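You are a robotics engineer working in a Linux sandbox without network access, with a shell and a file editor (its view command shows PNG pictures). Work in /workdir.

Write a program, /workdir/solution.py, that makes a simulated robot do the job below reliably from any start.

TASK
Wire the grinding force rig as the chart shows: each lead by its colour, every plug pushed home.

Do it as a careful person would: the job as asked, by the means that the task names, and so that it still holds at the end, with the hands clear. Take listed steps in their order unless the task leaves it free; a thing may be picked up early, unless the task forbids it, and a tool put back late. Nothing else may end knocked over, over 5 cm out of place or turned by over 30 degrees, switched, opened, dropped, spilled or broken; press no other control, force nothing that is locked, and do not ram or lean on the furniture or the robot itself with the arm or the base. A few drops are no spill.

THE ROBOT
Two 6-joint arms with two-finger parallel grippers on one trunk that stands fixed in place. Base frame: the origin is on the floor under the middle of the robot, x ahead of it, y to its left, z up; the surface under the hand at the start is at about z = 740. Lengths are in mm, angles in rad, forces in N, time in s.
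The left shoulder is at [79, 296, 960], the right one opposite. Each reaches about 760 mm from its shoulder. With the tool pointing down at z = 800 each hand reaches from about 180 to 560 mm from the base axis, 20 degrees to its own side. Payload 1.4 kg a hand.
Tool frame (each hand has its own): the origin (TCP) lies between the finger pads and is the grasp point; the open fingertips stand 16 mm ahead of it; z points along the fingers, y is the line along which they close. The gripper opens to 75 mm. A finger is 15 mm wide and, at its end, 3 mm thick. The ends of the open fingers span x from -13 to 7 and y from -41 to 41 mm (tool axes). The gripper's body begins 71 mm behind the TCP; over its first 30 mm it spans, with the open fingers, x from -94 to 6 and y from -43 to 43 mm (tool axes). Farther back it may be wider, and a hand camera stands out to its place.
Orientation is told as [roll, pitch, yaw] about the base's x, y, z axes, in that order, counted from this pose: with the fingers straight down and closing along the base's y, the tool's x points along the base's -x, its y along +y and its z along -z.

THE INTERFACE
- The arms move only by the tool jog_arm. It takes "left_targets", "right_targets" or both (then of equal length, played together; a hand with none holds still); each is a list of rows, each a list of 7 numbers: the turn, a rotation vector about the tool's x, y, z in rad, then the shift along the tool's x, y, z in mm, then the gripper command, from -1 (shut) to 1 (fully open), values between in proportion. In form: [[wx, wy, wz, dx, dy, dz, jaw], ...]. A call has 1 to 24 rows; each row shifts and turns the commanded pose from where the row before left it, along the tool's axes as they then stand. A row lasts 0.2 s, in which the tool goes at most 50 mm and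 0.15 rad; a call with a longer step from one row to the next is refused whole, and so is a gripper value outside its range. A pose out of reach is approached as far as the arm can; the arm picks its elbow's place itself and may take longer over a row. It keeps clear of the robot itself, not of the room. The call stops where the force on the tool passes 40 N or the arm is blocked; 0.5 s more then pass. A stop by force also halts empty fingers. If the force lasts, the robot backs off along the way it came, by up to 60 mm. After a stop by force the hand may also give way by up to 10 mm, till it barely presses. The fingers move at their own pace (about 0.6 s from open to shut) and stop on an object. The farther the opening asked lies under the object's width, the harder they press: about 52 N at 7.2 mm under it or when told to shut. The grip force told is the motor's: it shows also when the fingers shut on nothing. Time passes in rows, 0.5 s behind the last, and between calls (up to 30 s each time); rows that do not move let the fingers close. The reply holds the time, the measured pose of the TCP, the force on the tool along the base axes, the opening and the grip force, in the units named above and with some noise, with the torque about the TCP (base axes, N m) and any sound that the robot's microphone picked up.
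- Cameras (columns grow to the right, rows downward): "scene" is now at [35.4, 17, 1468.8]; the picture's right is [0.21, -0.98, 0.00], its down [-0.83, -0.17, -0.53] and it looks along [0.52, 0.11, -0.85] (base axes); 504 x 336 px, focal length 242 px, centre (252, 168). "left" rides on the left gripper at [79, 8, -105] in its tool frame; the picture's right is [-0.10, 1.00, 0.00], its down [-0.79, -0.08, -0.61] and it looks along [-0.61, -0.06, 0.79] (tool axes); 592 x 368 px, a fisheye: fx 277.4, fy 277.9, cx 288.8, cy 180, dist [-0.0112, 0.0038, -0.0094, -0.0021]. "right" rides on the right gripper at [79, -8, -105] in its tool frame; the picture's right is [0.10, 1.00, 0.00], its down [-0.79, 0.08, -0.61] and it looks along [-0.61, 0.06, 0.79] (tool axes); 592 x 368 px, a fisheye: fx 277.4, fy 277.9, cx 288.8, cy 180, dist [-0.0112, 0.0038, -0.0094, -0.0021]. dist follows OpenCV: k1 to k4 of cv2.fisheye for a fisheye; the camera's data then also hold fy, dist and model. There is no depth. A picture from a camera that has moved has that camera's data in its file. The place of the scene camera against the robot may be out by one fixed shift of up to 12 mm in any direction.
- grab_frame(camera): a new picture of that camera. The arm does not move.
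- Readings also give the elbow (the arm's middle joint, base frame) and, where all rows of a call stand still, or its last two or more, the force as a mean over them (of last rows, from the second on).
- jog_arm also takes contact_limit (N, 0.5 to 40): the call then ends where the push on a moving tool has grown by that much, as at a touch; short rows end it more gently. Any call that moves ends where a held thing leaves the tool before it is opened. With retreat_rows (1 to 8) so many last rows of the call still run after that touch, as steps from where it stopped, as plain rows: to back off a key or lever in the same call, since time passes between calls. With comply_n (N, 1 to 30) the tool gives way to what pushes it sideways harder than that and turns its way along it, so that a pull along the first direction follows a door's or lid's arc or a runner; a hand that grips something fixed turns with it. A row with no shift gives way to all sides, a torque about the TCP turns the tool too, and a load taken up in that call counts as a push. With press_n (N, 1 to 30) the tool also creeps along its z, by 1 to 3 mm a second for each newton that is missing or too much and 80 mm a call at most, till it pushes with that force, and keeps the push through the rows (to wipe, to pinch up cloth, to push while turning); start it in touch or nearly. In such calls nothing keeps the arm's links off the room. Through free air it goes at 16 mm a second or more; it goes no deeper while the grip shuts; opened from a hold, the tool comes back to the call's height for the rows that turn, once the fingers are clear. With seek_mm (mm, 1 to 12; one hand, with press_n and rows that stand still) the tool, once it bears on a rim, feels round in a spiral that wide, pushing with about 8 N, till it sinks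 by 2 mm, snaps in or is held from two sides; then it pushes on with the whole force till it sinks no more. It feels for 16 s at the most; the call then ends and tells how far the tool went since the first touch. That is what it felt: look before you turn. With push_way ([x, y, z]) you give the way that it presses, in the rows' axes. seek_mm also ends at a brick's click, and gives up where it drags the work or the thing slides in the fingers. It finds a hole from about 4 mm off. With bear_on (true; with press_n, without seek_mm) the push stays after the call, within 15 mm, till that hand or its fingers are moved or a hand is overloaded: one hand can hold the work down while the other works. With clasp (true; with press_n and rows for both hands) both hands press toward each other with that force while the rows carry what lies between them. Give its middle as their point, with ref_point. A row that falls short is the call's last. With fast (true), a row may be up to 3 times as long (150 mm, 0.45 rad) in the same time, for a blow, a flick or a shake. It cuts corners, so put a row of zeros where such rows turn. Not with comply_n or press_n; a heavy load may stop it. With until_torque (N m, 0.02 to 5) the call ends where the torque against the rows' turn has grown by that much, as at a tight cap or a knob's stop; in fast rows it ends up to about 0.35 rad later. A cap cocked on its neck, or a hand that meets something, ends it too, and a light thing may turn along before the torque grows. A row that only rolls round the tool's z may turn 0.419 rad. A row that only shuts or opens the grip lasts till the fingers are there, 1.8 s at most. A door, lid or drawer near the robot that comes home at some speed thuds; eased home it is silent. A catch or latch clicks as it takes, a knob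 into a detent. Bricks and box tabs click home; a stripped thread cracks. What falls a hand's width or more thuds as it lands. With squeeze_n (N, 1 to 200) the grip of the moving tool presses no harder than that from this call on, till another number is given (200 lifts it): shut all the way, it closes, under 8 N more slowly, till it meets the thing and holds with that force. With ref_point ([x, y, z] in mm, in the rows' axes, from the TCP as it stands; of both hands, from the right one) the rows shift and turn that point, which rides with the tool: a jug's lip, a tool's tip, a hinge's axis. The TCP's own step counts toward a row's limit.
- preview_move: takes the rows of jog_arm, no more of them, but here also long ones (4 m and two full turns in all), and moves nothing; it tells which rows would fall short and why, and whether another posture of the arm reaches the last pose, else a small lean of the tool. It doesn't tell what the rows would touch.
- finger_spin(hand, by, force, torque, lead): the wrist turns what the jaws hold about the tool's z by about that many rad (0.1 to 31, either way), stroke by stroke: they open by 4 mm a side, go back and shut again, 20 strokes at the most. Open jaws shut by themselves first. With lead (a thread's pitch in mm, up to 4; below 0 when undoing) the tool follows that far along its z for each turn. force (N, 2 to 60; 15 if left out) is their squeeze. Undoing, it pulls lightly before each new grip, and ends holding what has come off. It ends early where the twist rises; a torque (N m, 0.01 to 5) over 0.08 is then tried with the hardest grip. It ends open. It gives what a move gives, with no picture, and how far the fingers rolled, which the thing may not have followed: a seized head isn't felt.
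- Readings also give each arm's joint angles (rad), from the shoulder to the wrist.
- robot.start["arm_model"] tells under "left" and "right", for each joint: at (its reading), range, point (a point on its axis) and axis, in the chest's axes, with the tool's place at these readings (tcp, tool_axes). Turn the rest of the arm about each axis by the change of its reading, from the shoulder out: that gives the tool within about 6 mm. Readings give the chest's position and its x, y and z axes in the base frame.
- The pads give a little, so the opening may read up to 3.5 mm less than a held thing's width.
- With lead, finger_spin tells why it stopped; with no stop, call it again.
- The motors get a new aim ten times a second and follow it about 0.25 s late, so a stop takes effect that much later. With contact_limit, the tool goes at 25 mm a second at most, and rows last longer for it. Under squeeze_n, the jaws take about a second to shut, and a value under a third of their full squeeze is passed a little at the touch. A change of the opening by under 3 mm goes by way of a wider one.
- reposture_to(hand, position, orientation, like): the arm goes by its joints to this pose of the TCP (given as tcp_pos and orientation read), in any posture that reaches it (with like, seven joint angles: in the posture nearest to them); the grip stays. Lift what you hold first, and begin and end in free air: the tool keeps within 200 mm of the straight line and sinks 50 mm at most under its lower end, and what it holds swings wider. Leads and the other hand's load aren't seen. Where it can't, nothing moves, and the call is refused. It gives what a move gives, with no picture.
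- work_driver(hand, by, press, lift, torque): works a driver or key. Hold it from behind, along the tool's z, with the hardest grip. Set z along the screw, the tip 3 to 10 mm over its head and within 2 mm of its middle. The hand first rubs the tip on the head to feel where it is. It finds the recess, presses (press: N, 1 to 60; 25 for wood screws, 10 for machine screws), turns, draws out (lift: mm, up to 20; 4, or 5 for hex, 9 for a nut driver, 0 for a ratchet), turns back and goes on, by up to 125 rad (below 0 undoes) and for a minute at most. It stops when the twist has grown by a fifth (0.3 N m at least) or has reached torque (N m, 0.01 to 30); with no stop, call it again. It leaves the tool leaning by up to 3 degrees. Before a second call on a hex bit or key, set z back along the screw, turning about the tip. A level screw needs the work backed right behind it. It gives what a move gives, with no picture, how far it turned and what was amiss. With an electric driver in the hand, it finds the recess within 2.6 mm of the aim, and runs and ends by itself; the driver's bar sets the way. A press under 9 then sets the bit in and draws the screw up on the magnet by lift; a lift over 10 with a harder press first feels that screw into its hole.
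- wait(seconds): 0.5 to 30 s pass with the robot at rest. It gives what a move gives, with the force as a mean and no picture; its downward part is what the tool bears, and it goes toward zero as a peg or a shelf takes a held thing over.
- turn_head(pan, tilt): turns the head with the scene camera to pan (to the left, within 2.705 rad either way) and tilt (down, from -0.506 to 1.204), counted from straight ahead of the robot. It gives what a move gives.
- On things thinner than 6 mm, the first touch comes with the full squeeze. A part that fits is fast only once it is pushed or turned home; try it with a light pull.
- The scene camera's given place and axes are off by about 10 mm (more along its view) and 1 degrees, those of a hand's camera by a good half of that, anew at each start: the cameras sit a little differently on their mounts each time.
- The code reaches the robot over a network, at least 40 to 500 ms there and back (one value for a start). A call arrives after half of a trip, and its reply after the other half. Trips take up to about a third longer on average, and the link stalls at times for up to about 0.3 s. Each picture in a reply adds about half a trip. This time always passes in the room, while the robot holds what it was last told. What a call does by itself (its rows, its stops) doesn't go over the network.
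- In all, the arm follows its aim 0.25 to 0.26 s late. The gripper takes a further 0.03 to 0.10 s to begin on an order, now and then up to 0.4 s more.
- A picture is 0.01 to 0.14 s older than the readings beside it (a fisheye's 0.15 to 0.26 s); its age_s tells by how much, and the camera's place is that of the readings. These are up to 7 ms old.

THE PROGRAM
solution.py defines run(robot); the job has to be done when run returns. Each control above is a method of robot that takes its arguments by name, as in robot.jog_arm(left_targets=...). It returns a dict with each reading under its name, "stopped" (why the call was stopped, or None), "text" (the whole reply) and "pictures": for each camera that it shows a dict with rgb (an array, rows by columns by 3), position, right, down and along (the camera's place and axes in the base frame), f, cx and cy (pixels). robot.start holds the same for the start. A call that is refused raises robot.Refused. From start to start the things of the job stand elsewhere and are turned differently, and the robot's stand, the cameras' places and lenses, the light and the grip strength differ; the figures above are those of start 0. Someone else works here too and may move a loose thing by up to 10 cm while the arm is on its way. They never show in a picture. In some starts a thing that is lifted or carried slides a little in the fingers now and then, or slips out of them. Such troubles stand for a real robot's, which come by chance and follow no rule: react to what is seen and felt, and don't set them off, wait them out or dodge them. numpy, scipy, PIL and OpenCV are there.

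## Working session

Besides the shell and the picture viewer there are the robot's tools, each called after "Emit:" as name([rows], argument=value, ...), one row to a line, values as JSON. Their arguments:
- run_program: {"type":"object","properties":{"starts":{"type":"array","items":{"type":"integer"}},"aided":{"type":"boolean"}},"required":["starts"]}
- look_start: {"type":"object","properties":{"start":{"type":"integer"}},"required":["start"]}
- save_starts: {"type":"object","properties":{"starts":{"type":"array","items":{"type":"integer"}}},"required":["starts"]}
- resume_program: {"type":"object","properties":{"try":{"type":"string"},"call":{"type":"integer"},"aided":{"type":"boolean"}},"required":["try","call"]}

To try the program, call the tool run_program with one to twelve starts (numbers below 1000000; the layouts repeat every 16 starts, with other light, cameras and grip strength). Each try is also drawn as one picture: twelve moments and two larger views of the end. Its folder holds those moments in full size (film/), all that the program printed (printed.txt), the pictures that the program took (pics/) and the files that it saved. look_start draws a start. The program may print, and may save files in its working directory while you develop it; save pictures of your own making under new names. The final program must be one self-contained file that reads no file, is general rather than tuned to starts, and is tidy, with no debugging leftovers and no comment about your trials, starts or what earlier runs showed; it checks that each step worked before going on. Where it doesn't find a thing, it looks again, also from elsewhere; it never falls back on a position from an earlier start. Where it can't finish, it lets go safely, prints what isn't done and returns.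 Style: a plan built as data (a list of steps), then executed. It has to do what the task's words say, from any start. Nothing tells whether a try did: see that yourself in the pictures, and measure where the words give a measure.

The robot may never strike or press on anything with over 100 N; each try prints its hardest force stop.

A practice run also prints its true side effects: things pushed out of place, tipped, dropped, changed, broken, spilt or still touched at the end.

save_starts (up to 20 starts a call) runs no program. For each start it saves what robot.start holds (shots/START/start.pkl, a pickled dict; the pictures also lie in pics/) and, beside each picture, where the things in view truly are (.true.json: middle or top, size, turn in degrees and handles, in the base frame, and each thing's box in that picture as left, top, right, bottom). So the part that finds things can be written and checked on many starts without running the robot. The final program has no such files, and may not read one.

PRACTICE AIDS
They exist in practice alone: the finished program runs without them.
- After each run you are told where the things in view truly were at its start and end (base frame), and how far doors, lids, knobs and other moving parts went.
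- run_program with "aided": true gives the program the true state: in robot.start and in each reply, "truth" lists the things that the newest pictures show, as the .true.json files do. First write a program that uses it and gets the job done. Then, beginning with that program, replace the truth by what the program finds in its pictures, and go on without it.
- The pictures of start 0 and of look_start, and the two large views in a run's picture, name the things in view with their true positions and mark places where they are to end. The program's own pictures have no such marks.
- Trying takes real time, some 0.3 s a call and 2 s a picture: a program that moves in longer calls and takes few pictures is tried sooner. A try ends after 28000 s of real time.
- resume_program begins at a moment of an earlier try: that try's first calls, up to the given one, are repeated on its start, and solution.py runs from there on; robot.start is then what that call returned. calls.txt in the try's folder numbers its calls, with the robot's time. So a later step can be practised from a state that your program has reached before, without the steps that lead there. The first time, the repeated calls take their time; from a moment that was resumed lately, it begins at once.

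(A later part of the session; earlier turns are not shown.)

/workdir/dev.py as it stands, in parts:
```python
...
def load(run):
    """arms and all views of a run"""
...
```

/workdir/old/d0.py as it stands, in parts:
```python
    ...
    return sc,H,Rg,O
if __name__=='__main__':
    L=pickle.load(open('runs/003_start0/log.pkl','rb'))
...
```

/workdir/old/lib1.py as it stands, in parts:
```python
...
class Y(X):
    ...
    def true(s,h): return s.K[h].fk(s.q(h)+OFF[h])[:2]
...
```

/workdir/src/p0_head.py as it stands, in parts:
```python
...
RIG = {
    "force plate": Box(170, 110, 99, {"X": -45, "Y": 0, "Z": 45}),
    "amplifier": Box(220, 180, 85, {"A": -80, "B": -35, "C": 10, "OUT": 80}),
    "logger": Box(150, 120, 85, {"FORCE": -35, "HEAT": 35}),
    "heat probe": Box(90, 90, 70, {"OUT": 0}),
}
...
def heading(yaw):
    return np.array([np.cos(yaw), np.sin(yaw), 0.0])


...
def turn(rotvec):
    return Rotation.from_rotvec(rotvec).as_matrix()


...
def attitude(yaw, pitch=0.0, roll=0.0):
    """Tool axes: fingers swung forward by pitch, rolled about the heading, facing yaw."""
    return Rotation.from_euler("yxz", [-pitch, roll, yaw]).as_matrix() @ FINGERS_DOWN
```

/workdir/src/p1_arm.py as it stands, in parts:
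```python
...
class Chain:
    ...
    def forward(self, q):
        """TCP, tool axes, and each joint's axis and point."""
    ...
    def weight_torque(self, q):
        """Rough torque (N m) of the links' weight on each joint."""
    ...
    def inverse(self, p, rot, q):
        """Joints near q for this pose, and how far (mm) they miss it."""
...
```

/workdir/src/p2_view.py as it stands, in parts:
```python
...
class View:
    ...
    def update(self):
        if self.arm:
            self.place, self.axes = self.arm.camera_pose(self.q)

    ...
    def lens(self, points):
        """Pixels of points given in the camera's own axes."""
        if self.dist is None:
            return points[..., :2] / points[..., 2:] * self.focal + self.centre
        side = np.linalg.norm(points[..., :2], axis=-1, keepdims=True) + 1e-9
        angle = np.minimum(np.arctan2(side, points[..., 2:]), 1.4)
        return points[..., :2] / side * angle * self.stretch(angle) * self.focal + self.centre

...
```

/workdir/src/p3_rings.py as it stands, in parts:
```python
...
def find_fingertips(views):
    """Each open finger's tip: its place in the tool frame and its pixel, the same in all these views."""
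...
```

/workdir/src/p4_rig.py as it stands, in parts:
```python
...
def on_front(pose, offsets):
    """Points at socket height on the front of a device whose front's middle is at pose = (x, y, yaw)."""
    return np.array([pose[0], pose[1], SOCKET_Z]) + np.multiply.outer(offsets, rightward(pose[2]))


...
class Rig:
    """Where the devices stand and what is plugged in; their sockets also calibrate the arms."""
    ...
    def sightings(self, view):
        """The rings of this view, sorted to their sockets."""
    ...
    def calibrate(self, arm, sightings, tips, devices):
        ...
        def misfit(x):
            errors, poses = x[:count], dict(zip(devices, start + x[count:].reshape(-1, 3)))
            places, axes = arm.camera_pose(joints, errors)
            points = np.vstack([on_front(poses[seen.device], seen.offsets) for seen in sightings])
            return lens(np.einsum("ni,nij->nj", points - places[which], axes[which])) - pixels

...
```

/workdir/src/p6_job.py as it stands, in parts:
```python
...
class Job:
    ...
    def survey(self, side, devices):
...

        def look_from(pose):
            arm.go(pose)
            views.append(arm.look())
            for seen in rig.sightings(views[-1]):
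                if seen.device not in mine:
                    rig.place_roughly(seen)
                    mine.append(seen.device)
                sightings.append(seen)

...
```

Emit:
run_program(starts=[0,4,6,10,12,14,15])

```text
start 0: the program ran to its end; ended at 74 s after 54 calls; force stops 0; side effects: none; picture: runs/021_start0/film.png
truly, at the start (base frame, mm): red lead middle [459.0, 341.0, 742.0]; red plug middle [459.0, 546.0, 746.0], turned 0.0 degrees; red plug middle [459.0, 136.0, 746.0], turned 0.0 degrees; green lead middle [328.0, 187.0, 742.0]; green plug middle [307.0, 390.0, 746.0], turned 4.0 degrees; green plug middle [345.0, -16.0, 746.0], turned 6.0 degrees; blue lead middle [339.0, 290.0, 744.0]; blue plug middle [382.0, 482.0, 746.0], turned 0.0 degrees; blue plug middle [305.0, 99.0, 746.0], turned 6.0 degrees; white lead middle [439.0, -79.0, 750.0]; white plug middle [423.0, 65.0, 746.0], turned 6.0 degrees; white plug middle [454.0, -223.0, 747.0], turned 5.0 degrees; yellow lead middle [452.0, -172.0, 742.0]; yellow plug middle [447.0, -27.0, 746.0], turned 2.0 degrees; yellow plug middle [458.0, -317.0, 746.0], turned 2.0 degrees; amplifier middle [593.0, 143.0, 782.0], turned -86.0 degrees
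truly, at the end (base frame, mm): red lead middle [459.0, 341.0, 742.0]; red plug middle [459.0, 546.0, 746.0], turned 0.0 degrees; red plug middle [459.0, 136.0, 746.0], turned 0.0 degrees; green lead middle [328.0, 187.0, 742.0]; green plug middle [307.0, 390.0, 746.0], turned 4.0 degrees; green plug middle [345.0, -16.0, 746.0], turned 6.0 degrees; blue lead middle [339.0, 290.0, 744.0]; blue plug middle [382.0, 482.0, 746.0], turned 0.0 degrees; blue plug middle [305.0, 99.0, 746.0], turned 6.0 degrees; white lead middle [439.0, -79.0, 750.0]; white plug middle [423.0, 65.0, 746.0], turned 6.0 degrees; white plug middle [454.0, -223.0, 747.0], turned 5.0 degrees; yellow lead middle [452.0, -172.0, 742.0]; yellow plug middle [447.0, -27.0, 746.0], turned 2.0 degrees; yellow plug middle [458.0, -317.0, 746.0], turned 2.0 degrees
left 8 16 [0.42 1.04 1.13 1.65]
right 10 24 [0.31 0.95 0.97 1.  ]

start 4: the program ran to its end; ended at 78 s after 58 calls; force stops 0; side effects: none; picture: runs/021_start4/film.png
truly, at the start (base frame, mm): red lead middle [523.0, 335.0, 742.0]; red plug middle [565.0, 536.0, 746.0], turned -11.0 degrees; red plug middle [481.0, 135.0, 746.0], turned -12.0 degrees; green lead middle [419.0, 265.0, 742.0]; green plug middle [420.0, 469.0, 746.0], turned 0.0 degrees; green plug middle [418.0, 60.0, 746.0], turned 0.0 degrees; blue lead middle [354.0, 337.0, 742.0]; blue plug middle [392.0, 538.0, 746.0], turned -11.0 degrees; blue plug middle [315.0, 136.0, 746.0], turned -11.0 degrees; white lead middle [350.0, -122.0, 742.0]; white plug middle [343.0, 22.0, 746.0], turned 3.0 degrees; white plug middle [358.0, -267.0, 746.0], turned 3.0 degrees; yellow lead middle [385.0, -54.0, 742.0]; yellow plug middle [375.0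, 90.0, 746.0], turned 4.0 degrees; yellow plug middle [394.0, -199.0, 746.0], turned 4.0 degrees; logger middle [576.0, -83.0, 782.0], turned -87.0 degrees
truly, at the end (base frame, mm): red lead middle [523.0, 335.0, 742.0]; red plug middle [565.0, 536.0, 746.0], turned -11.0 degrees; red plug middle [481.0, 135.0, 746.0], turned -12.0 degrees; green lead middle [419.0, 265.0, 742.0]; green plug middle [420.0, 469.0, 746.0], turned 0.0 degrees; green plug middle [418.0, 60.0, 746.0], turned 0.0 degrees; blue lead middle [354.0, 337.0, 742.0]; blue plug middle [392.0, 538.0, 746.0], turned -11.0 degrees; blue plug middle [315.0, 136.0, 746.0], turned -11.0 degrees; white lead middle [350.0, -122.0, 742.0]; white plug middle [343.0, 22.0, 746.0], turned 3.0 degrees; white plug middle [358.0, -267.0, 746.0], turned 3.0 degrees; yellow lead middle [385.0, -54.0, 742.0]; yellow plug middle [375.0, 90.0, 746.0], turned 4.0 degrees; yellow plug middle [394.0, -199.0, 746.0], turned 4.0 degrees
left 8 15 [0.28 0.71 0.94 1.18]
right 12 25 [0.48 1.13 1.28 1.28]

start 6: the program ran to its end; ended at 83 s after 56 calls; force stops 0; side effects: none; picture: runs/021_start6/film.png
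truly, at the start (base frame, mm): red lead middle [431.0, 126.0, 742.0]; red plug middle [437.0, 331.0, 746.0], turned -2.0 degrees; red plug middle [425.0, -78.0, 746.0], turned -2.0 degrees; green lead middle [302.0, 29.0, 743.0]; green plug middle [360.0, 222.0, 749.0], turned 18.0 degrees; green plug middle [244.0, -163.0, 746.0], turned -17.0 degrees; blue lead middle [340.0, 201.0, 743.0]; blue plug middle [382.0, 395.0, 746.0], turned -7.0 degrees; blue plug middle [345.0, 14.0, 747.0], turned 17.0 degrees; white lead middle [416.0, -351.0, 742.0]; white plug middle [418.0, -207.0, 746.0], turned 0.0 degrees; white plug middle [414.0, -496.0, 746.0], turned -1.0 degrees; yellow lead middle [419.0, -356.0, 744.0]; yellow plug middle [367.0, -220.0, 746.0], turned 16.0 degrees; yellow plug middle [477.0, -490.0, 746.0], turned 21.0 degrees; logger middle [505.0, -238.0, 782.0], turned -91.0 degrees
truly, at the end (base frame, mm): red lead middle [431.0, 126.0, 742.0]; red plug middle [437.0, 331.0, 746.0], turned -2.0 degrees; red plug middle [425.0, -78.0, 746.0], turned -2.0 degrees; green lead middle [302.0, 29.0, 743.0]; green plug middle [360.0, 222.0, 749.0], turned 18.0 degrees; green plug middle [244.0, -163.0, 746.0], turned -17.0 degrees; blue lead middle [340.0, 201.0, 743.0]; blue plug middle [382.0, 395.0, 746.0], turned -7.0 degrees; blue plug middle [345.0, 14.0, 747.0], turned 17.0 degrees; white lead middle [416.0, -351.0, 742.0]; white plug middle [418.0, -207.0, 746.0], turned 0.0 degrees; white plug middle [414.0, -496.0, 746.0], turned -1.0 degrees; yellow lead middle [419.0, -356.0, 744.0]; yellow plug middle [367.0, -220.0, 746.0], turned 16.0 degrees; yellow plug middle [477.0, -490.0, 746.0], turned 21.0 degrees; heat probe middle [496.0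, -395.0, 804.0], turned -86.0 degrees
left 8 13 [0.35 0.55 0.72 0.73]
right 11 25 [0.29 0.74 1.1  1.98]

start 10: the program ran to its end; ended at 93 s after 60 calls; force stops 0; side effects: none; picture: runs/021_start10/film.png
truly, at the start (base frame, mm): red lead middle [448.0, 226.0, 744.0]; red plug middle [448.0, 432.0, 746.0], turned -6.0 degrees; red plug middle [457.0, 21.0, 746.0], turned 0.0 degrees; green lead middle [454.0, 316.0, 742.0]; green plug middle [495.0, 516.0, 746.0], turned -10.0 degrees; green plug middle [423.0, 115.0, 746.0], turned -10.0 degrees; blue lead middle [295.0, 154.0, 742.0]; blue plug middle [296.0, 358.0, 746.0], turned 1.0 degrees; blue plug middle [262.0, -49.0, 746.0], turned -17.0 degrees; white lead middle [354.0, -152.0, 742.0]; white plug middle [350.0, -7.0, 746.0], turned 2.0 degrees; white plug middle [357.0, -297.0, 746.0], turned 1.0 degrees; yellow lead middle [303.0, -80.0, 742.0]; yellow plug middle [304.0, 65.0, 746.0], turned 0.0 degrees; yellow plug middle [302.0, -224.0, 746.0], turned 0.0 degrees; amplifier middle [603.0, 77.0, 782.0], turned -87.0 degrees
truly, at the end (base frame, mm): red lead middle [448.0, 226.0, 744.0]; red plug middle [448.0, 432.0, 746.0], turned -6.0 degrees; red plug middle [457.0, 21.0, 746.0], turned 0.0 degrees; green lead middle [454.0, 316.0, 742.0]; green plug middle [495.0, 516.0, 746.0], turned -10.0 degrees; green plug middle [423.0, 115.0, 746.0], turned -10.0 degrees; blue lead middle [295.0, 154.0, 742.0]; blue plug middle [296.0, 358.0, 746.0], turned 1.0 degrees; blue plug middle [262.0, -49.0, 746.0], turned -17.0 degrees; white lead middle [354.0, -152.0, 742.0]; white plug middle [350.0, -7.0, 746.0], turned 2.0 degrees; white plug middle [357.0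, -297.0, 746.0], turned 1.0 degrees; yellow lead middle [303.0, -80.0, 742.0]; yellow plug middle [304.0, 65.0, 746.0], turned 0.0 degrees; yellow plug middle [302.0, -224.0, 746.0], turned 0.0 degrees
left 8 16 [0.32 1.25 1.36 1.75]
right 13 27 [0.48 1.59 1.79 2.11]

start 12: the program ran to its end; ended at 76 s after 56 calls; force stops 0; side effects: none; picture: runs/021_start12/film.png
truly, at the start (base frame, mm): red lead middle [482.0, 223.0, 742.0]; red plug middle [501.0, 427.0, 746.0], turned -5.0 degrees; red plug middle [464.0, 19.0, 746.0], turned -5.0 degrees; green lead middle [399.0, 138.0, 742.0]; green plug middle [326.0, 325.0, 746.0], turned 24.0 degrees; green plug middle [435.0, -63.0, 746.0], turned 6.0 degrees; blue lead middle [394.0, 247.0, 744.0]; blue plug middle [400.0, 450.0, 746.0], turned -4.0 degrees; blue plug middle [376.0, 43.0, 746.0], turned -8.0 degrees; white lead middle [472.0, -335.0, 742.0]; white plug middle [460.0, -191.0, 746.0], turned 5.0 degrees; white plug middle [484.0, -479.0, 746.0], turned 5.0 degrees; yellow lead middle [334.0, -269.0, 742.0]; yellow plug middle [321.0, -124.0, 746.0], turned 5.0 degrees; yellow plug middle [346.0, -413.0, 746.0], turned 5.0 degrees; force plate middle [595.0, 225.0, 789.0], turned -74.0 degrees
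truly, at the end (base frame, mm): red lead middle [482.0, 223.0, 742.0]; red plug middle [501.0, 427.0, 746.0], turned -5.0 degrees; red plug middle [464.0, 19.0, 746.0], turned -5.0 degrees; green lead middle [399.0, 138.0, 742.0]; green plug middle [326.0, 325.0, 746.0], turned 24.0 degrees; green plug middle [435.0, -63.0, 746.0], turned 6.0 degrees; blue lead middle [394.0, 247.0, 744.0]; blue plug middle [400.0, 450.0, 746.0], turned -4.0 degrees; blue plug middle [376.0, 43.0, 746.0], turned -8.0 degrees; white lead middle [472.0, -335.0, 742.0]; white plug middle [460.0, -191.0, 746.0], turned 5.0 degrees; white plug middle [484.0, -479.0, 746.0], turned 5.0 degrees; yellow lead middle [334.0, -269.0, 742.0]; yellow plug middle [321.0, -124.0, 746.0], turned 5.0 degrees; yellow plug middle [346.0, -413.0, 746.0], turned 5.0 degrees
left 8 15 [0.44 0.74 0.8  1.94]
right 11 27 [0.27 0.61 0.83 1.09]

start 14: the program ran to its end; ended at 53 s after 39 calls; force stops 0; side effects: none; picture: runs/021_start14/film.png
truly, at the start (base frame, mm): red lead middle [465.0, 372.0, 742.0]; red plug middle [473.0, 576.0, 746.0], turned -2.0 degrees; red plug middle [457.0, 167.0, 746.0], turned -2.0 degrees; green lead middle [483.0, 296.0, 742.0]; green plug middle [503.0, 500.0, 746.0], turned -6.0 degrees; green plug middle [463.0, 93.0, 746.0], turned -6.0 degrees; blue lead middle [393.0, 287.0, 742.0]; blue plug middle [380.0, 492.0, 746.0], turned 4.0 degrees; blue plug middle [406.0, 83.0, 746.0], turned 4.0 degrees; white lead middle [470.0, -188.0, 742.0]; white plug middle [482.0, -44.0, 746.0], turned -4.0 degrees; white plug middle [459.0, -333.0, 746.0], turned -5.0 degrees; yellow lead middle [445.0, -119.0, 742.0]; yellow plug middle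 [462.0, 25.0, 746.0], turned -6.0 degrees; yellow plug middle [429.0, -263.0, 746.0], turned -6.0 degrees; amplifier middle [601.0, 148.0, 782.0], turned -88.0 degrees
truly, at the end (base frame, mm): red lead middle [465.0, 372.0, 742.0]; red plug middle [473.0, 576.0, 746.0], turned -2.0 degrees; red plug middle [457.0, 167.0, 746.0], turned -2.0 degrees; green lead middle [483.0, 296.0, 742.0]; green plug middle [503.0, 500.0, 746.0], turned -6.0 degrees; green plug middle [463.0, 93.0, 746.0], turned -6.0 degrees; blue lead middle [393.0, 287.0, 742.0]; blue plug middle [380.0, 492.0, 746.0], turned 4.0 degrees; blue plug middle [406.0, 83.0, 746.0], turned 4.0 degrees; white lead middle [470.0, -188.0, 742.0]; white plug middle [482.0, -44.0, 746.0], turned -4.0 degrees; white plug middle [459.0, -333.0, 746.0], turned -5.0 degrees; yellow lead middle [445.0, -119.0, 742.0]; yellow plug middle [462.0, 25.0, 746.0], turned -6.0 degrees; yellow plug middle [429.0, -263.0, 746.0], turned -6.0 degrees; heat probe middle [557.0, -265.0, 803.0], turned -94.0 degrees
left 8 17 [0.29 0.44 0.51 2.02]
Traceback (most recent call last):
  File "solution.py", line 669, in run
    job.survey(side,devs);a=job.arms[side]
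    ~~~~~~~~~~^^^^^^^^^^^
  File "solution.py", line 633, in survey
    raise Trouble("not found: " + ", ".join(sorted(set(devices) - set(mine))))
<run_path>.Trouble: not found: amplifier

start 15: the program ran to its end; ended at 96 s after 58 calls; force stops 0; side effects: none; picture: runs/021_start15/film.png
truly, at the start (base frame, mm): red lead middle [414.0, 251.0, 742.0]; red plug middle [408.0, 456.0, 746.0], turned 2.0 degrees; red plug middle [420.0, 47.0, 746.0], turned 2.0 degrees; green lead middle [298.0, 135.0, 744.0]; green plug middle [255.0, 326.0, 747.0], turned 23.0 degrees; green plug middle [305.0, -67.0, 746.0], turned 4.0 degrees; blue lead middle [307.0, 298.0, 742.0]; blue plug middle [342.0, 497.0, 746.0], turned -9.0 degrees; blue plug middle [254.0, 101.0, 746.0], turned -12.0 degrees; white lead middle [299.0, -100.0, 742.0]; white plug middle [318.0, 42.0, 746.0], turned -10.0 degrees; white plug middle [266.0, -242.0, 746.0], turned -10.0 degrees; yellow lead middle [359.0, -178.0, 742.0]; yellow plug middle [403.0, -40.0, 746.0], turned -18.0 degrees; yellow plug middle [316.0, -316.0, 746.0], turned -18.0 degrees; logger middle [522.0, -129.0, 782.0], turned -94.0 degrees
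truly, at the end (base frame, mm): red lead middle [414.0, 251.0, 742.0]; red plug middle [408.0, 456.0, 746.0], turned 2.0 degrees; red plug middle [420.0, 47.0, 746.0], turned 2.0 degrees; green lead middle [298.0, 135.0, 744.0]; green plug middle [255.0, 326.0, 747.0], turned 23.0 degrees; green plug middle [305.0, -67.0, 746.0], turned 4.0 degrees; blue lead middle [307.0, 298.0, 742.0]; blue plug middle [342.0, 497.0, 746.0], turned -9.0 degrees; blue plug middle [254.0, 101.0, 746.0], turned -12.0 degrees; white lead middle [299.0, -100.0, 742.0]; white plug middle [318.0, 42.0, 746.0], turned -10.0 degrees; white plug middle [266.0, -242.0, 746.0], turned -10.0 degrees; yellow lead middle [359.0, -178.0, 742.0]; yellow plug middle [403.0, -40.0, 746.0], turned -18.0 degrees; yellow plug middle [316.0, -316.0, 746.0], turned -18.0 degrees
left 8 16 [0.43 0.81 1.15 1.34]
right 12 25 [0.34 1.27 1.33 1.38]
```

```bash
cd /workdir; cat > t_c.py <<'E'
from dev import *
for run in ['020_start8']+[f'021_start{s}' for s in(0,4,6,10,12,14,15)]:
    ex=pickle.load(open(f'runs/{run}/extra.pkl','rb')); s=int(run.split('start')[1])
    T={t['name']:t for f in glob.glob(f'shots/{s}/pics/*.true.json') for t in json.load(open(f))['things'] if t['name'] in RIG}
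    for side,e,P in ex:
        o=''
        for d,t in T.items():
            if d in P: o+=f"{d[:5]} {np.r_[P[d][:2]+heading(P[d][2])[:2]*RIG[d].depth/2-t['centre'][:2],np.degrees(P[d][2])-90-t['yaw']].round(1)} "
        print(s,side[0],(e[:6]*1e3).round(),(e[6:12]*1e3).round(1),e[12:15].round(1),(e[15:18]*1e3).round(),e[18:].round(1),o)
    if len(ex)>1: print('   amp diff',ex[0][2]['amplifier']-ex[1][2]['amplifier'])
E
python3 t_c.py; grep -h '"heat probe"' -A0 shots/6/pics/*.true.json | python3 -c "
import sys,json
for l in sys.stdin:
    print([t for t in json.loads(l)['things'] if t['name']=='heat probe']);break"
```

```text
8 l [  1. -26.  23.  24.  46. -79.] [ 0.   2.3 -0.8 13.2 15.   0.7] [ 7.1  4.6 -2.4] [ 3. -2.  4.] [ 0.  -0.   1.8] logge [-4.5 15.2  0.7] 
8 r [-0. -2.  6. 40. 19. 49.] [-0.   1.  -1.5  5.   0.3  0.6] [-4.3 -1.1  6.4] [ 9.  5. -3.] [-0.   0.   2.5] logge [-9.7 -1.  -0.8] 
   amp diff [-0.19 12.59  0.02]
0 l [ -6.   9.  -6. -14. -45.  45.] [  0.    0.2   1.5  -3.  -11.7   0.8] [-3.8 -2.2  0.7] [-14.  -8.  -5.] [ 0.  -0.   4.7] ampli [  1.  -10.7  -0.5] 
0 r [ -4.  16.   6. -26. -36. -42.] [-0.   0.6 -0.4  2.2  1.1  0.7] [1.9 1.4 0.4] [-5.  1.  4.] [ 0.  -0.  10.9] ampli [-3.5  6.9  0.6] 
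   amp diff [  4.34 -15.91  -0.02]
4 l [ -0.  -9.   8.  55.  18. -34.] [ 0.   1.7 -0.4 11.  49.4 -0. ] [4.9 3.3 5.3] [-6. -0. -2.] [ 0.  -0.   4.6] logge [-15.    4.4  -0.4] 
4 r [ -0.  -9.   6. -23.  16. -21.] [  0.    1.3  -0.9  -3.6 -19.2   1.8] [ 8.1 -0.4 -9.5] [ 6.  1. -3.] [-0.  -0.   3.5] logge [ 3.4 -1.9 -0.4] 
   amp diff [-18.76   6.24  -0.  ]
6 l [ -2. -40.  15. -72.  12.   4.] [-0.   2.5  0.3 11.   0.5  0.7] [-4.7  9.6 -3.3] [ 10. -21.  10.] [ 0.  -0.   0.6] logge [15.2  2.6 -0.8] 
6 r [ -2.   3.   5. -77. -19.  84.] [ 0.   1.3 -1.4  1.7 -8.9 -0.6] [ 1.3  0.8 -4.9] [ -7. -16.   3.] [0.  0.  6.8] logge [16.8  8.3  0.8] 
   amp diff [-0.32 -7.1  -0.01]
10 l [ -2.   5.   1. -37. -16.  41.] [ 0.   1.1  2.4 19.5  7.4  1.4] [ 5.8  1.1 -1.5] [-11.   8.  -2.] [ 0.  -0.   9.9] ampli [-0.5 -5.5 -0.4] 
10 r [ -2.  -8.  17.  54.  10. -34.] [ 0.   1.4 -3.7  0.4 -0.4  0.6] [-7.   7.3 12.8] [ 7. 13.  7.] [-0.  -0.   1.6] ampli [-12.   -1.6   0. ] 
   amp diff [11.47 -3.34 -0.01]
12 l [  3. -16.  17.  41.  31.   7.] [ 0.   1.3 -0.9  2.   7.8  1.4] [ 1.8 -1.5 -1.3] [-9.  3.  3.] [ 0.  -0.  -0.4] force [-11.9   4.9   0.4] 
12 r [ -3.   5.  -9.  -2.   2. -32.] [0.  1.  0.  2.1 1.3 0.6] [  5.4   0.9 -13.1] [-7. -7.  9.] [-0.  -0.   4.6] force [-2.8 -3.4 -0.3] 
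   amp diff [-9.6   6.28  0.  ]
14 l [  0.  10.  19. -19.   1. -12.] [ -0.    0.4  -2.5 -12.9   4.7   0.3] [-4.4 -0.5 13. ] [2. 3. 7.] [ 0.  -0.  10.4] ampli [ 2.3 -2.  -0.3] 
15 l [ -0.  -3. -13.  82.  17.  39.] [-0.   2.   3.4 24.3 15.8  0.9] [4.3 0.1 2. ] [-4.  8. -0.] [ 0.  -0.   0.9] logge [-26.2   0.9  -2.4] 
15 r [ -1. -13.  13.  53.  25.  -4.] [-0.   0.9 -0.6  1.5  6.8  0.3] [-2.1  5.   4.7] [ 5. -3.  2.] [-0.  -0.   0.7] logge [-13.3  -5.8  -0.7] 
   amp diff [-13.68   6.29   0.01]
```

```bash
cd /workdir; cat > t_c.py <<'E'
from dev import *
RUNS=['020_start8']+[f'021_start{s}' for s in(0,4,6,10,12,14,15)]
if not os.path.exists('v/cal.pkl'):
  D=[]
  for run in RUNS:
    ex=pickle.load(open(f'runs/{run}/extra.pkl','rb')); s=int(run.split('start')[1])
    T={t['name']:t for f in glob.glob(f'shots/{s}/pics/*.true.json') for t in json.load(open(f))['things'] if t['name'] in RIG}
    arms,V=load(run)
    for side,e,P in ex:
        a=arms[side];a.errors=e;rig=Rig();rig.poses=P;vs=[v for v in V if v.cam==side and 'look_from' in v.tag]
        for v in vs: v.update()
        S=[x for v in vs for x in rig.sightings(v)]
        tips=find_fingertips(vs)
        D.append(dict(s=s,side=side,run=run,T=T,P=P,tips=tips,S=[(vs.index(x.view),x.device,x.offsets,x.pixels) for x in S],q=np.array([v.q for v in vs])))
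  pickle.dump(D,open('v/cal.pkl','wb'))
D=pickle.load(open('v/cal.pkl','rb'))
AR={}
for d in D:
    if d['run'] not in AR:
        arms,V=load(d['run']);AR[d['run']]=(arms,{v.cam:v for v in V})
def fit(d,sp,mean=None,show=False,t0=.05):
    a=AR[d['run']][0][d['side']];lens=AR[d['run']][1][d['side']].lens;ch=a.chain
    devs=sorted({x[1] for x in d['S']});st=np.array([d['P'][k] for k in devs])
    wh=np.concatenate([[x[0]]*len(x[2]) for x in d['S']]);px=np.vstack([x[3] for x in d['S']]);q=d['q'];tau=ch.weight_torque(q)
    dq=np.sign(np.diff(q,axis=0,prepend=q[:1]*0))
    n=len(sp);sc=np.r_[sp,np.tile([50,50,.5],len(devs))];mu=np.zeros(len(sc))
    if mean is not None: mu[:n]=mean
    def mis(x):
        p,R=ch.forward(q+x[:6]+x[6:12]*tau+x[21:27]*np.tanh(tau/t0)+x[27:33]*dq)[:2];p=p+x[18:21]
        cp=a.mount[0]+x[12:15];cR=a.mount[1]@turn(x[15:18]);P=dict(zip(devs,st+x[n:].reshape(-1,3)))
        pts=np.vstack([on_front(P[k[1]],k[2]) for k in d['S']])
        c=np.einsum('ni,nij->nj',pts-(p+R@cp)[wh],(R@cR)[wh]);c[:,:2]*=1+x[33]
        f=[(t-cp)@cR*[1+x[33],1+x[33],1] for t,_ in d['tips']]
        return (lens(c)-px),lens(np.array(f))-np.array([t[1] for t in d['tips']]),P
    def res(z):
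        m,f,_=mis(z*sc+mu);m=m.ravel()/.3;return np.r_[m/(1+(m/2)**2)**.25,f.ravel()/.3,z]
    r=least_squares(res,np.zeros(len(sc)));x=r.x*sc+mu;m,f,P=mis(x)
    er=[np.r_[P[k][:2]+heading(P[k][2])[:2]*RIG[k].depth/2-t['centre'][:2]] for k,t in d['T'].items() if k in P]
    ev=r.cost+.5*np.linalg.slogdet(r.jac.T@r.jac)[1]
    return x[:n],np.median(abs(m)),er,ev
def spread(off=.04,sag=.005,base=.1,back=1e-6,dirn=1e-6,f=1e-6): return np.r_[np.ones(6)*off,np.ones(6)*sag,[5]*3,[.012]*3,np.ones(3)*base,np.ones(6)*back,np.ones(6)*dirn,f]
if __name__=='__main__':
  for nm,sp in dict(none=spread(sag=1e-6),sag=spread(),sag2=spread(sag=np.array([1,2,2,15,15,15])/1e3),base=spread(base=5),back=spread(back=.005),dirn=spread(dirn=.003),f=spread(f=.01),all=spread(back=.005,dirn=.003,f=.01)).items():
    R=[fit(d,sp) for d in D];E=np.array([e for r in R for e in r[2]]);X=np.array([r[0] for r in R])
    print(nm,'med',np.mean([r[1] for r in R]).round(3),'ev',np.mean([r[3] for r in R]).round(1),'err',E.mean(0),E.std(0))
    if nm in('all','base'): print((X.mean(0)*np.where(sp<.09,1e3,1)).round(1));print((X.std(0)*np.where(sp<.09,1e3,1)).round(1))
E
python3 t_c.py
```

```text
Traceback (most recent call last):
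  File "/workdir/t_c.py", line 44, in <module>
    R=[fit(d,sp) for d in D];E=np.array([e for r in R for e in r[2]]);X=np.array([r[0] for r in R])
       ~~~^^^^^^
  File "/workdir/t_c.py", line 23, in fit
    devs=sorted({x[1] for x in d['S']});st=np.array([d['P'][k] for k in devs])
                                                     ~~~~~~^^^
KeyError: 'heat probe'
```

```bash
cd /workdir; sed -i "s/for x in rig.sightings(v)\]/for x in rig.sightings(v) if x.device in P]/" t_c.py; rm v/cal.pkl; time python3 t_c.py
```

```text
none med 0.334 ev 255.1 err [-2.69  1.44] [11.83  6.18]
sag med 0.235 ev 187.9 err [-4.55  0.9 ] [10.45  6.19]
sag2 med 0.235 ev 184.8 err [-4.47  0.74] [10.73  6.4 ]
base med 0.188 ev 175.2 err [-3.91  0.93] [10.85  6.47]
[ 0.1 -3.  13.   4.1  6.7  1.9  0.   1.1 -1.1  3.1  3.9  0.3  0.2  1.7  1.1  1.5 -0.5  2.2  0.  -0.   5.5 -0.  -0.   0.   0.   0.   0.  -0.  -0.   0.  -0.   0.  -0.  -0. ]
[ 1.  12.8  8.7 47.8 23.8 42.   0.   0.4  1.3  4.9  3.7  0.2  4.9  3.4  6.8  7.2  8.3  4.4  0.   0.   3.6  0.   0.   0.   0.   0.   0.   0.   0.   0.   0.   0.   0.   0. ]
back med 0.235 ev 187.4 err [-4.34  0.9 ] [10.62  6.32]
dirn med 0.183 ev 172.9 err [-3.05  0.42] [10.43  5.8 ]
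f med 0.231 ev 187.8 err [-4.53  0.85] [10.44  6.2 ]
all med 0.164 ev 170.1 err [-3.46  0.36] [10.76  5.9 ]
[  1.1 -23.6   9.1  14.    8.6   2.   -0.    1.8  -0.2   3.1  -0.7  -0.1  -0.1   1.8   1.7   0.5  -0.6   1.9  -0.    0.    0.    0.   -0.4   0.1   0.4   2.3  -1.1  -1.8   0.1  -0.1  -1.6  -1.1  -2.6
  -0.6]
[ 1.3  9.8 11.4 46.8 24.8 42.1  0.   0.5  2.1  4.4  3.4  0.2  4.6  3.6  6.8  6.6  9.3  5.3  0.   0.   0.   0.   0.2  0.2  0.6  3.2  3.6  1.3  1.3  1.1  1.2  1.2  1.3  3. ]
real	0m44.584s
user	1m13.276s
sys	0m0.140s
```

```bash
cd /workdir; python3 - <<'E'
s=open('t_c.py').read()
s=s.replace("p=p+x[18:21]\n","p=p+x[18:21]+R@x[34:37];R=R@turn(x[37:40])\n")
s=s.replace("f=1e-6): return","f=1e-6,ts=1e-6,tr=1e-6): return").replace("np.ones(6)*dirn,f]","np.ones(6)*dirn,f,np.ones(3)*ts,np.ones(3)*tr]")
s=s[:s.index("if __name__")]+'''if __name__=='__main__':
  o=np.array([.015,.015,.015,.045,.045,.045]);k=dict(dirn=.002,off=o)
  for nm,sp in dict(d=spread(**k),base=spread(base=8,**k),ts=spread(ts=12,**k),tr=spread(tr=.03,**k),bts=spread(base=8,ts=12,**k),all=spread(base=8,ts=12,tr=.03,**k)).items():
    R=[fit(d,sp) for d in D];E=np.array([e for r in R for e in r[2]]);X=np.array([r[0] for r in R])
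    print(nm,'med',np.mean([r[1] for r in R]).round(3),'ev',np.mean([r[3] for r in R]).round(1),'err',E.mean(0),E.std(0))
    if nm in('bts','base'):
      for x,r in zip(X,R): print((x[:6]*1e3).round(),(x[6:12]*1e3).round(1),x[20].round(1),x[34:37].round(1),np.round(r[2],1))
'''
open('t_c.py','w').write(s)
E
OMP_NUM_THREADS=1 python3 t_c.py
```

```text
d med 0.187 ev 171.3 err [-2.71  0.24] [10.38  6.06]
base med 0.15 ev 160.7 err [-2.55  0.44] [10.5   6.23]
[ -0.  -1.  13.  26.  44. -76.] [ 0.   1.1 -0.2  1.9  8.6  0.2] 5.4 [ 0.  0. -0.] [[-3.7 13.1]]
[ 0.  3.  6. 40. 22. 52.] [ 0.   0.8 -1.  -0.2  4.5  0.2] 4.2 [0. 0. 0.] [[-9.5 -1.9]]
[ -0.   9. -12. -16. -45.  39.] [-0.  -0.3  3.5  0.9  1.   0.5] 5.8 [0. 0. 0.] [[  0.9 -11.4]]
[  0.   9.   3. -33. -33. -40.] [-0.   0.5  2.6  0.3 -0.1  0. ] 9.9 [-0. -0.  0.] [[-3.   5.9]]
[  0.   5.  23.  55.  21. -33.] [-0.   0.6 -3.7 -4.9 11.9 -0.1] 5.5 [-0.  0. -0.] [[-11.3   4.4]]
[  1.  -4.   9. -18.  24. -13.] [-0.   1.  -2.5  1.7 -1.3  0.4] 4.9 [-0. -0.  0.] [[ 4.8 -5. ]]
[  0. -10.  16. -80.  16.  10.] [ 0.   0.7 -0.1  4.5  7.7  0. ] 6.5 [-0. -0.  0.] [[19.   2.7]]
[  0.  -1.   5. -80. -15.  87.] [-0.   1.2  0.3 -1.7  1.6  0.1] 7.4 [-0.  0. -0.] [[15.8  7.1]]
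[  0.  18.   9. -37. -14.  46.] [-0.  -0.1  1.   7.1  7.1  0.2] 12.0 [-0.  0. -0.] [[ 0.9 -5.4]]
[  0.   5.  18.  46.  12. -29.] [ 0.   0.6 -2.4 -5.4  6.9  0.3] 5.9 [ 0.  0. -0.] [[-10.7  -3.2]]
[  0. -23.  22.  51.  32.   2.] [ 0.   1.6 -3.1 -5.4  5.8  0.3] -2.7 [ 0. -0. -0.] [[-10.4   5.9]]
[  0.   9.  -0. -11.  10. -24.] [-0.   0.7 -0.1  4.1  5.1  0.1] 7.2 [-0.  0.  0.] [[ 1.  -4.6]]
[  0.   5.   7. -18.  -1. -19.] [ 0.   0.4 -0.1 -6.9  2.9  0.1] 8.9 [ 0. -0. -0.] [[ 2.7 -1.2]]
[ 1.  3.  9. 91. 29. 47.] [ 0.   0.9 -0.9  6.6  7.8 -0.1] 1.0 [-0. -0.  0.] [[-21.8   4.8]]
[ -0. -11.  14.  51.  22.  -8.] [-0.   0.7 -1.   0.6  3.2 -0. ] 1.0 [ 0.  0. -0.] [[-13.   -4.7]]
ts med 0.145 ev 161.1 err [-5.16  0.96] [10.39  6.32]
tr med 0.165 ev 170.1 err [-2.91  0.7 ] [10.38  6.2 ]
bts med 0.127 ev 156.5 err [-3.38  0.62] [11.43  6.22]
[ -0.  -3.  13.  28.  41. -86.] [ 0.   1.1 -0.1 -6.1  4.6  0.2] 1.0 [ 0.5 -1.1 -4.9] [[-6.  11.6]]
[ 0.  7.  5. 39. 19. 45.] [-0.   0.6 -1.3 -1.8  3.3  0.1] 7.0 [1.7 0.7 1.7] [[-8.3 -0.7]]
[ -0.   5.  -9.  -9. -45.  40.] [-0.  -0.4  2.5 -1.6  2.3  0.3] 9.3 [2.6 0.1 4.8] [[  2.4 -11.4]]
[ -0.   8.   7. -33. -36. -47.] [ 0.   0.7  1.2  2.4 -1.6  0.1] 12.3 [1.6 0.9 1.8] [[-2.7  7.7]]
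[  0.  14. -12.  59.  23. -28.] [-0.   0.6  0.8 -4.1  6.2  0.1] -6.7 [ -2.9   1.2 -12.9] [[-14.2   5. ]]
[  1.   4.   8. -25.  22. -14.] [-0.   0.8 -2.3  3.6 -3.1  0.3] 12.7 [ 4.1 -0.5  3.3] [[ 6.4 -4.6]]
[ -0.  -3.   7. -72.  14.   6.] [-0.   0.3  0.1 -7.1  4.2  0.1] 3.1 [ 0.9 -0.1 -5.3] [[16.2  0.6]]
[ -0.  -1.   5. -78. -20.  77.] [ 0.   1.3 -0.5 -0.1 -1.4  0.2] 10.9 [2.9 1.1 2.8] [[17.8  8.8]]
[ -0.  18.   5. -35. -17.  36.] [ 0.   0.1  2.  -0.6  6.2  0.3] 6.3 [-1.6 -1.3 -6.8] [[-1.8 -7.2]]
[ -0.  10.  12.  47.   9. -36.] [-0.   0.5 -1.8 -9.   5.6  0.4] 5.2 [ 0.8  0.9 -2.5] [[-12.1  -1. ]]
[ 0. -5. -3. 61. 33. 12.] [-0.   0.7 -0.4 -7.5  3.8  0.3] -7.4 [-0.2  2.4 -8.1] [[-12.1   6.9]]
[  0.  13.  -5.  -8.   7. -28.] [ 0.   0.6 -0.3  2.4  1.2  0.1] 9.5 [2.7 0.  0.1] [[ 0.4 -3. ]]
[  0.   5.   5. -16.  -1. -17.] [-0.   0.2  0.2 -8.7  2.4 -0. ] 9.5 [1.2 0.4 0.5] [[ 2.9 -1.2]]
[ 0.  3. -2. 94. 26. 40.] [ 0.   1.6  1.  -2.2  6.8 -0.1] -3.4 [ 1.  -1.2 -7.6] [[-26.9   2.5]]
[-0. -1. 11. 52. 22. -4.] [ 0.   0.4 -1.2 -1.7  1.  -0.2] 2.6 [ 1.5 -0.7 -1.1] [[-12.8  -4.7]]
all med 0.126 ev 158.2 err [-3.37  0.63] [11.44  6.23]
```

```bash
cd /workdir; python3 - <<'E'
s=open('t_c.py').read()
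s=s.replace("p=p+x[18:21]+","p=p+x[18:21]+comp(x)+")
s=s.replace("    def mis(x):","""    if REF is not None:
        qr=ch.inverse(np.array([REF[0],REF[1]*(1 if d['side']=='left' else -1),REF[2]]),attitude(0,REF[3]),ch.home)[0] if len(REF) else ch.home;pr=ch.forward(qr)[0]
    def comp(x): return 0 if REF is None else pr-ch.forward(qr+x[:6])[0]
    def mis(x):""")
s=s[:s.index("if __name__")]+'''if __name__=='__main__':
  o=np.array([.012,.012,.012,.045,.045,.045]);k=dict(dirn=.002,off=o,sag=np.array([1,1,1,5,5,5])/1e3)
  for REF,b in((None,8),((),8),((),3),((400,300,800,0),8),((400,300,800,0),3),((400,300,800,0),1)):
    sp=spread(base=b,**k)
    R=[fit(d,sp) for d in D];E=np.array([e for r in R for e in r[2]]);X=np.array([r[0] for r in R])
    print(REF,b,'med',np.mean([r[1] for r in R]).round(3),'ev',np.mean([r[3] for r in R]).round(1),'err',E.mean(0),E.std(0),'bz',X[:,20].mean().round(1),X[:,20].std().round(1),'sag',(X[:,6:12].mean(0)*1e3).round(1),'dir',(X[:,27:33].mean(0)*1e3).round(1),(X[:,27:33].std(0)*1e3).round(1))
'''
open('t_c.py','w').write(s)
E
OMP_NUM_THREADS=1 python3 t_c.py
```

```text
None 8 med 0.152 ev 158.7 err [-2.51  0.41] [10.5   6.11] bz 5.8 3.2 sag [-0.   0.6 -0.2  0.6  4.9  0.1] dir [-1.4 -0.4 -0.3 -1.1 -1.  -1.4] [0.7 0.7 0.8 1.  0.7 0.8]
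() 8 med 0.151 ev 158.6 err [-1.32  0.01] [2.88 5.08] bz 3.8 1.2 sag [-0.   0.6 -0.2  0.5  5.   0.1] dir [-1.5 -0.4 -0.3 -1.1 -1.  -1.3] [0.7 0.7 0.8 1.  0.7 0.8]
() 3 med 0.152 ev 158.3 err [-1.05 -0.02] [2.63 5.59] bz 3.5 1.1 sag [-0.   0.5 -0.3  0.3  4.8  0.1] dir [-1.5 -0.4 -0.3 -1.1 -1.  -1.3] [0.7 0.7 0.8 1.  0.7 0.8]
(400, 300, 800, 0) 8 med 0.151 ev 158.6 err [ 1.29 -0.02] [3.08 1.74] bz 4.2 0.8 sag [ 0.   0.6 -0.2  0.5  5.   0.1] dir [-1.5 -0.4 -0.3 -1.1 -1.  -1.3] [0.7 0.7 0.8 1.  0.7 0.8]
(400, 300, 800, 0) 3 med 0.151 ev 158.4 err [ 1.95 -0.04] [3.5  1.48] bz 3.9 0.7 sag [-0.   0.5 -0.3  0.3  4.7  0.1] dir [-1.5 -0.4 -0.3 -1.1 -1.  -1.3] [0.7 0.7 0.8 1.  0.7 0.8]
(400, 300, 800, 0) 1 med 0.154 ev 162.1 err [3.5  0.07] [3.92 1.39] bz 2.5 0.8 sag [-0.   0.1 -0.7 -1.1  3.3  0.1] dir [-1.6 -0.4 -0.4 -0.9 -1.  -1.1] [0.6 0.8 0.8 1.  0.8 0.8]
```

```bash
cd /workdir; python3 - <<'E'
s=open('t_c.py').read()
s=s[:s.index("if __name__")]+'''if __name__=='__main__':
  o=np.array([.012,.012,.012,.045,.045,.045]);k=dict(dirn=.0008,off=o,sag=np.array([.2,.2,.2,1.5,1.5,1.5])/1e3)
  mean=np.zeros(40);mean[6:12]=np.array([.6,.6,.6,5,5,5])/1e3;mean[27:33]=np.array([-1.5,-.4,-.4,-1.2,-1.2,-1.3])/1e3;mean[20]=5
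  for REF in((400,300,800,0),(330,300,800,0),(400,300,950,0),(330,250,950,0),(460,250,850,0)):
    sp=spread(base=4,**k)
    R=[fit(d,sp,mean) for d in D];E=np.array([e for r in R for e in r[2]]);X=np.array([r[0] for r in R])
    print(REF,'med',np.mean([r[1] for r in R]).round(3),'ev',np.mean([r[3] for r in R]).round(1),'err',E.mean(0),E.std(0),'bz',X[:,20].mean().round(1),X[:,20].std().round(1),'off',(X[:,:6].mean(0)*1e3).round(),(X[:,:6].std(0)*1e3).round(),'mount',X[:,12:15].mean(0),X[:,12:15].std(0))
'''
open('t_c.py','w').write(s)
E
OMP_NUM_THREADS=1 python3 t_c.py
```

```text
(400, 300, 800, 0) med 0.161 ev 153.9 err [-0.19 -0.05] [2.5  1.57] bz 4.9 0.8 off [0. 3. 3. 2. 8. 3.] [ 1.  6.  5. 48. 23. 43.] mount [0.22 1.69 1.47] [4.76 3.55 6.82]
(330, 300, 800, 0) med 0.161 ev 153.9 err [-0.1  -0.05] [2.54 1.56] bz 5.2 0.8 off [0. 3. 3. 2. 8. 3.] [ 0.  6.  5. 48. 23. 43.] mount [0.22 1.69 1.47] [4.76 3.55 6.82]
(400, 300, 950, 0) med 0.161 ev 153.9 err [-1.03 -0.05] [2.84 1.56] bz 4.7 0.8 off [0. 3. 3. 2. 8. 3.] [ 1.  6.  5. 48. 23. 43.] mount [0.22 1.69 1.47] [4.76 3.55 6.82]
(330, 250, 950, 0) med 0.161 ev 153.9 err [-1.16 -0.3 ] [2.45 1.73] bz 4.9 0.9 off [0. 3. 3. 2. 8. 3.] [ 0.  6.  5. 48. 23. 43.] mount [0.22 1.69 1.47] [4.76 3.55 6.82]
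(460, 250, 850, 0) med 0.161 ev 153.9 err [-0.72 -0.22] [2.26 1.48] bz 4.6 0.9 off [0. 3. 3. 2. 8. 3.] [ 0.  6.  5. 48. 23. 43.] mount [0.22 1.69 1.47] [4.76 3.55 6.82]
```

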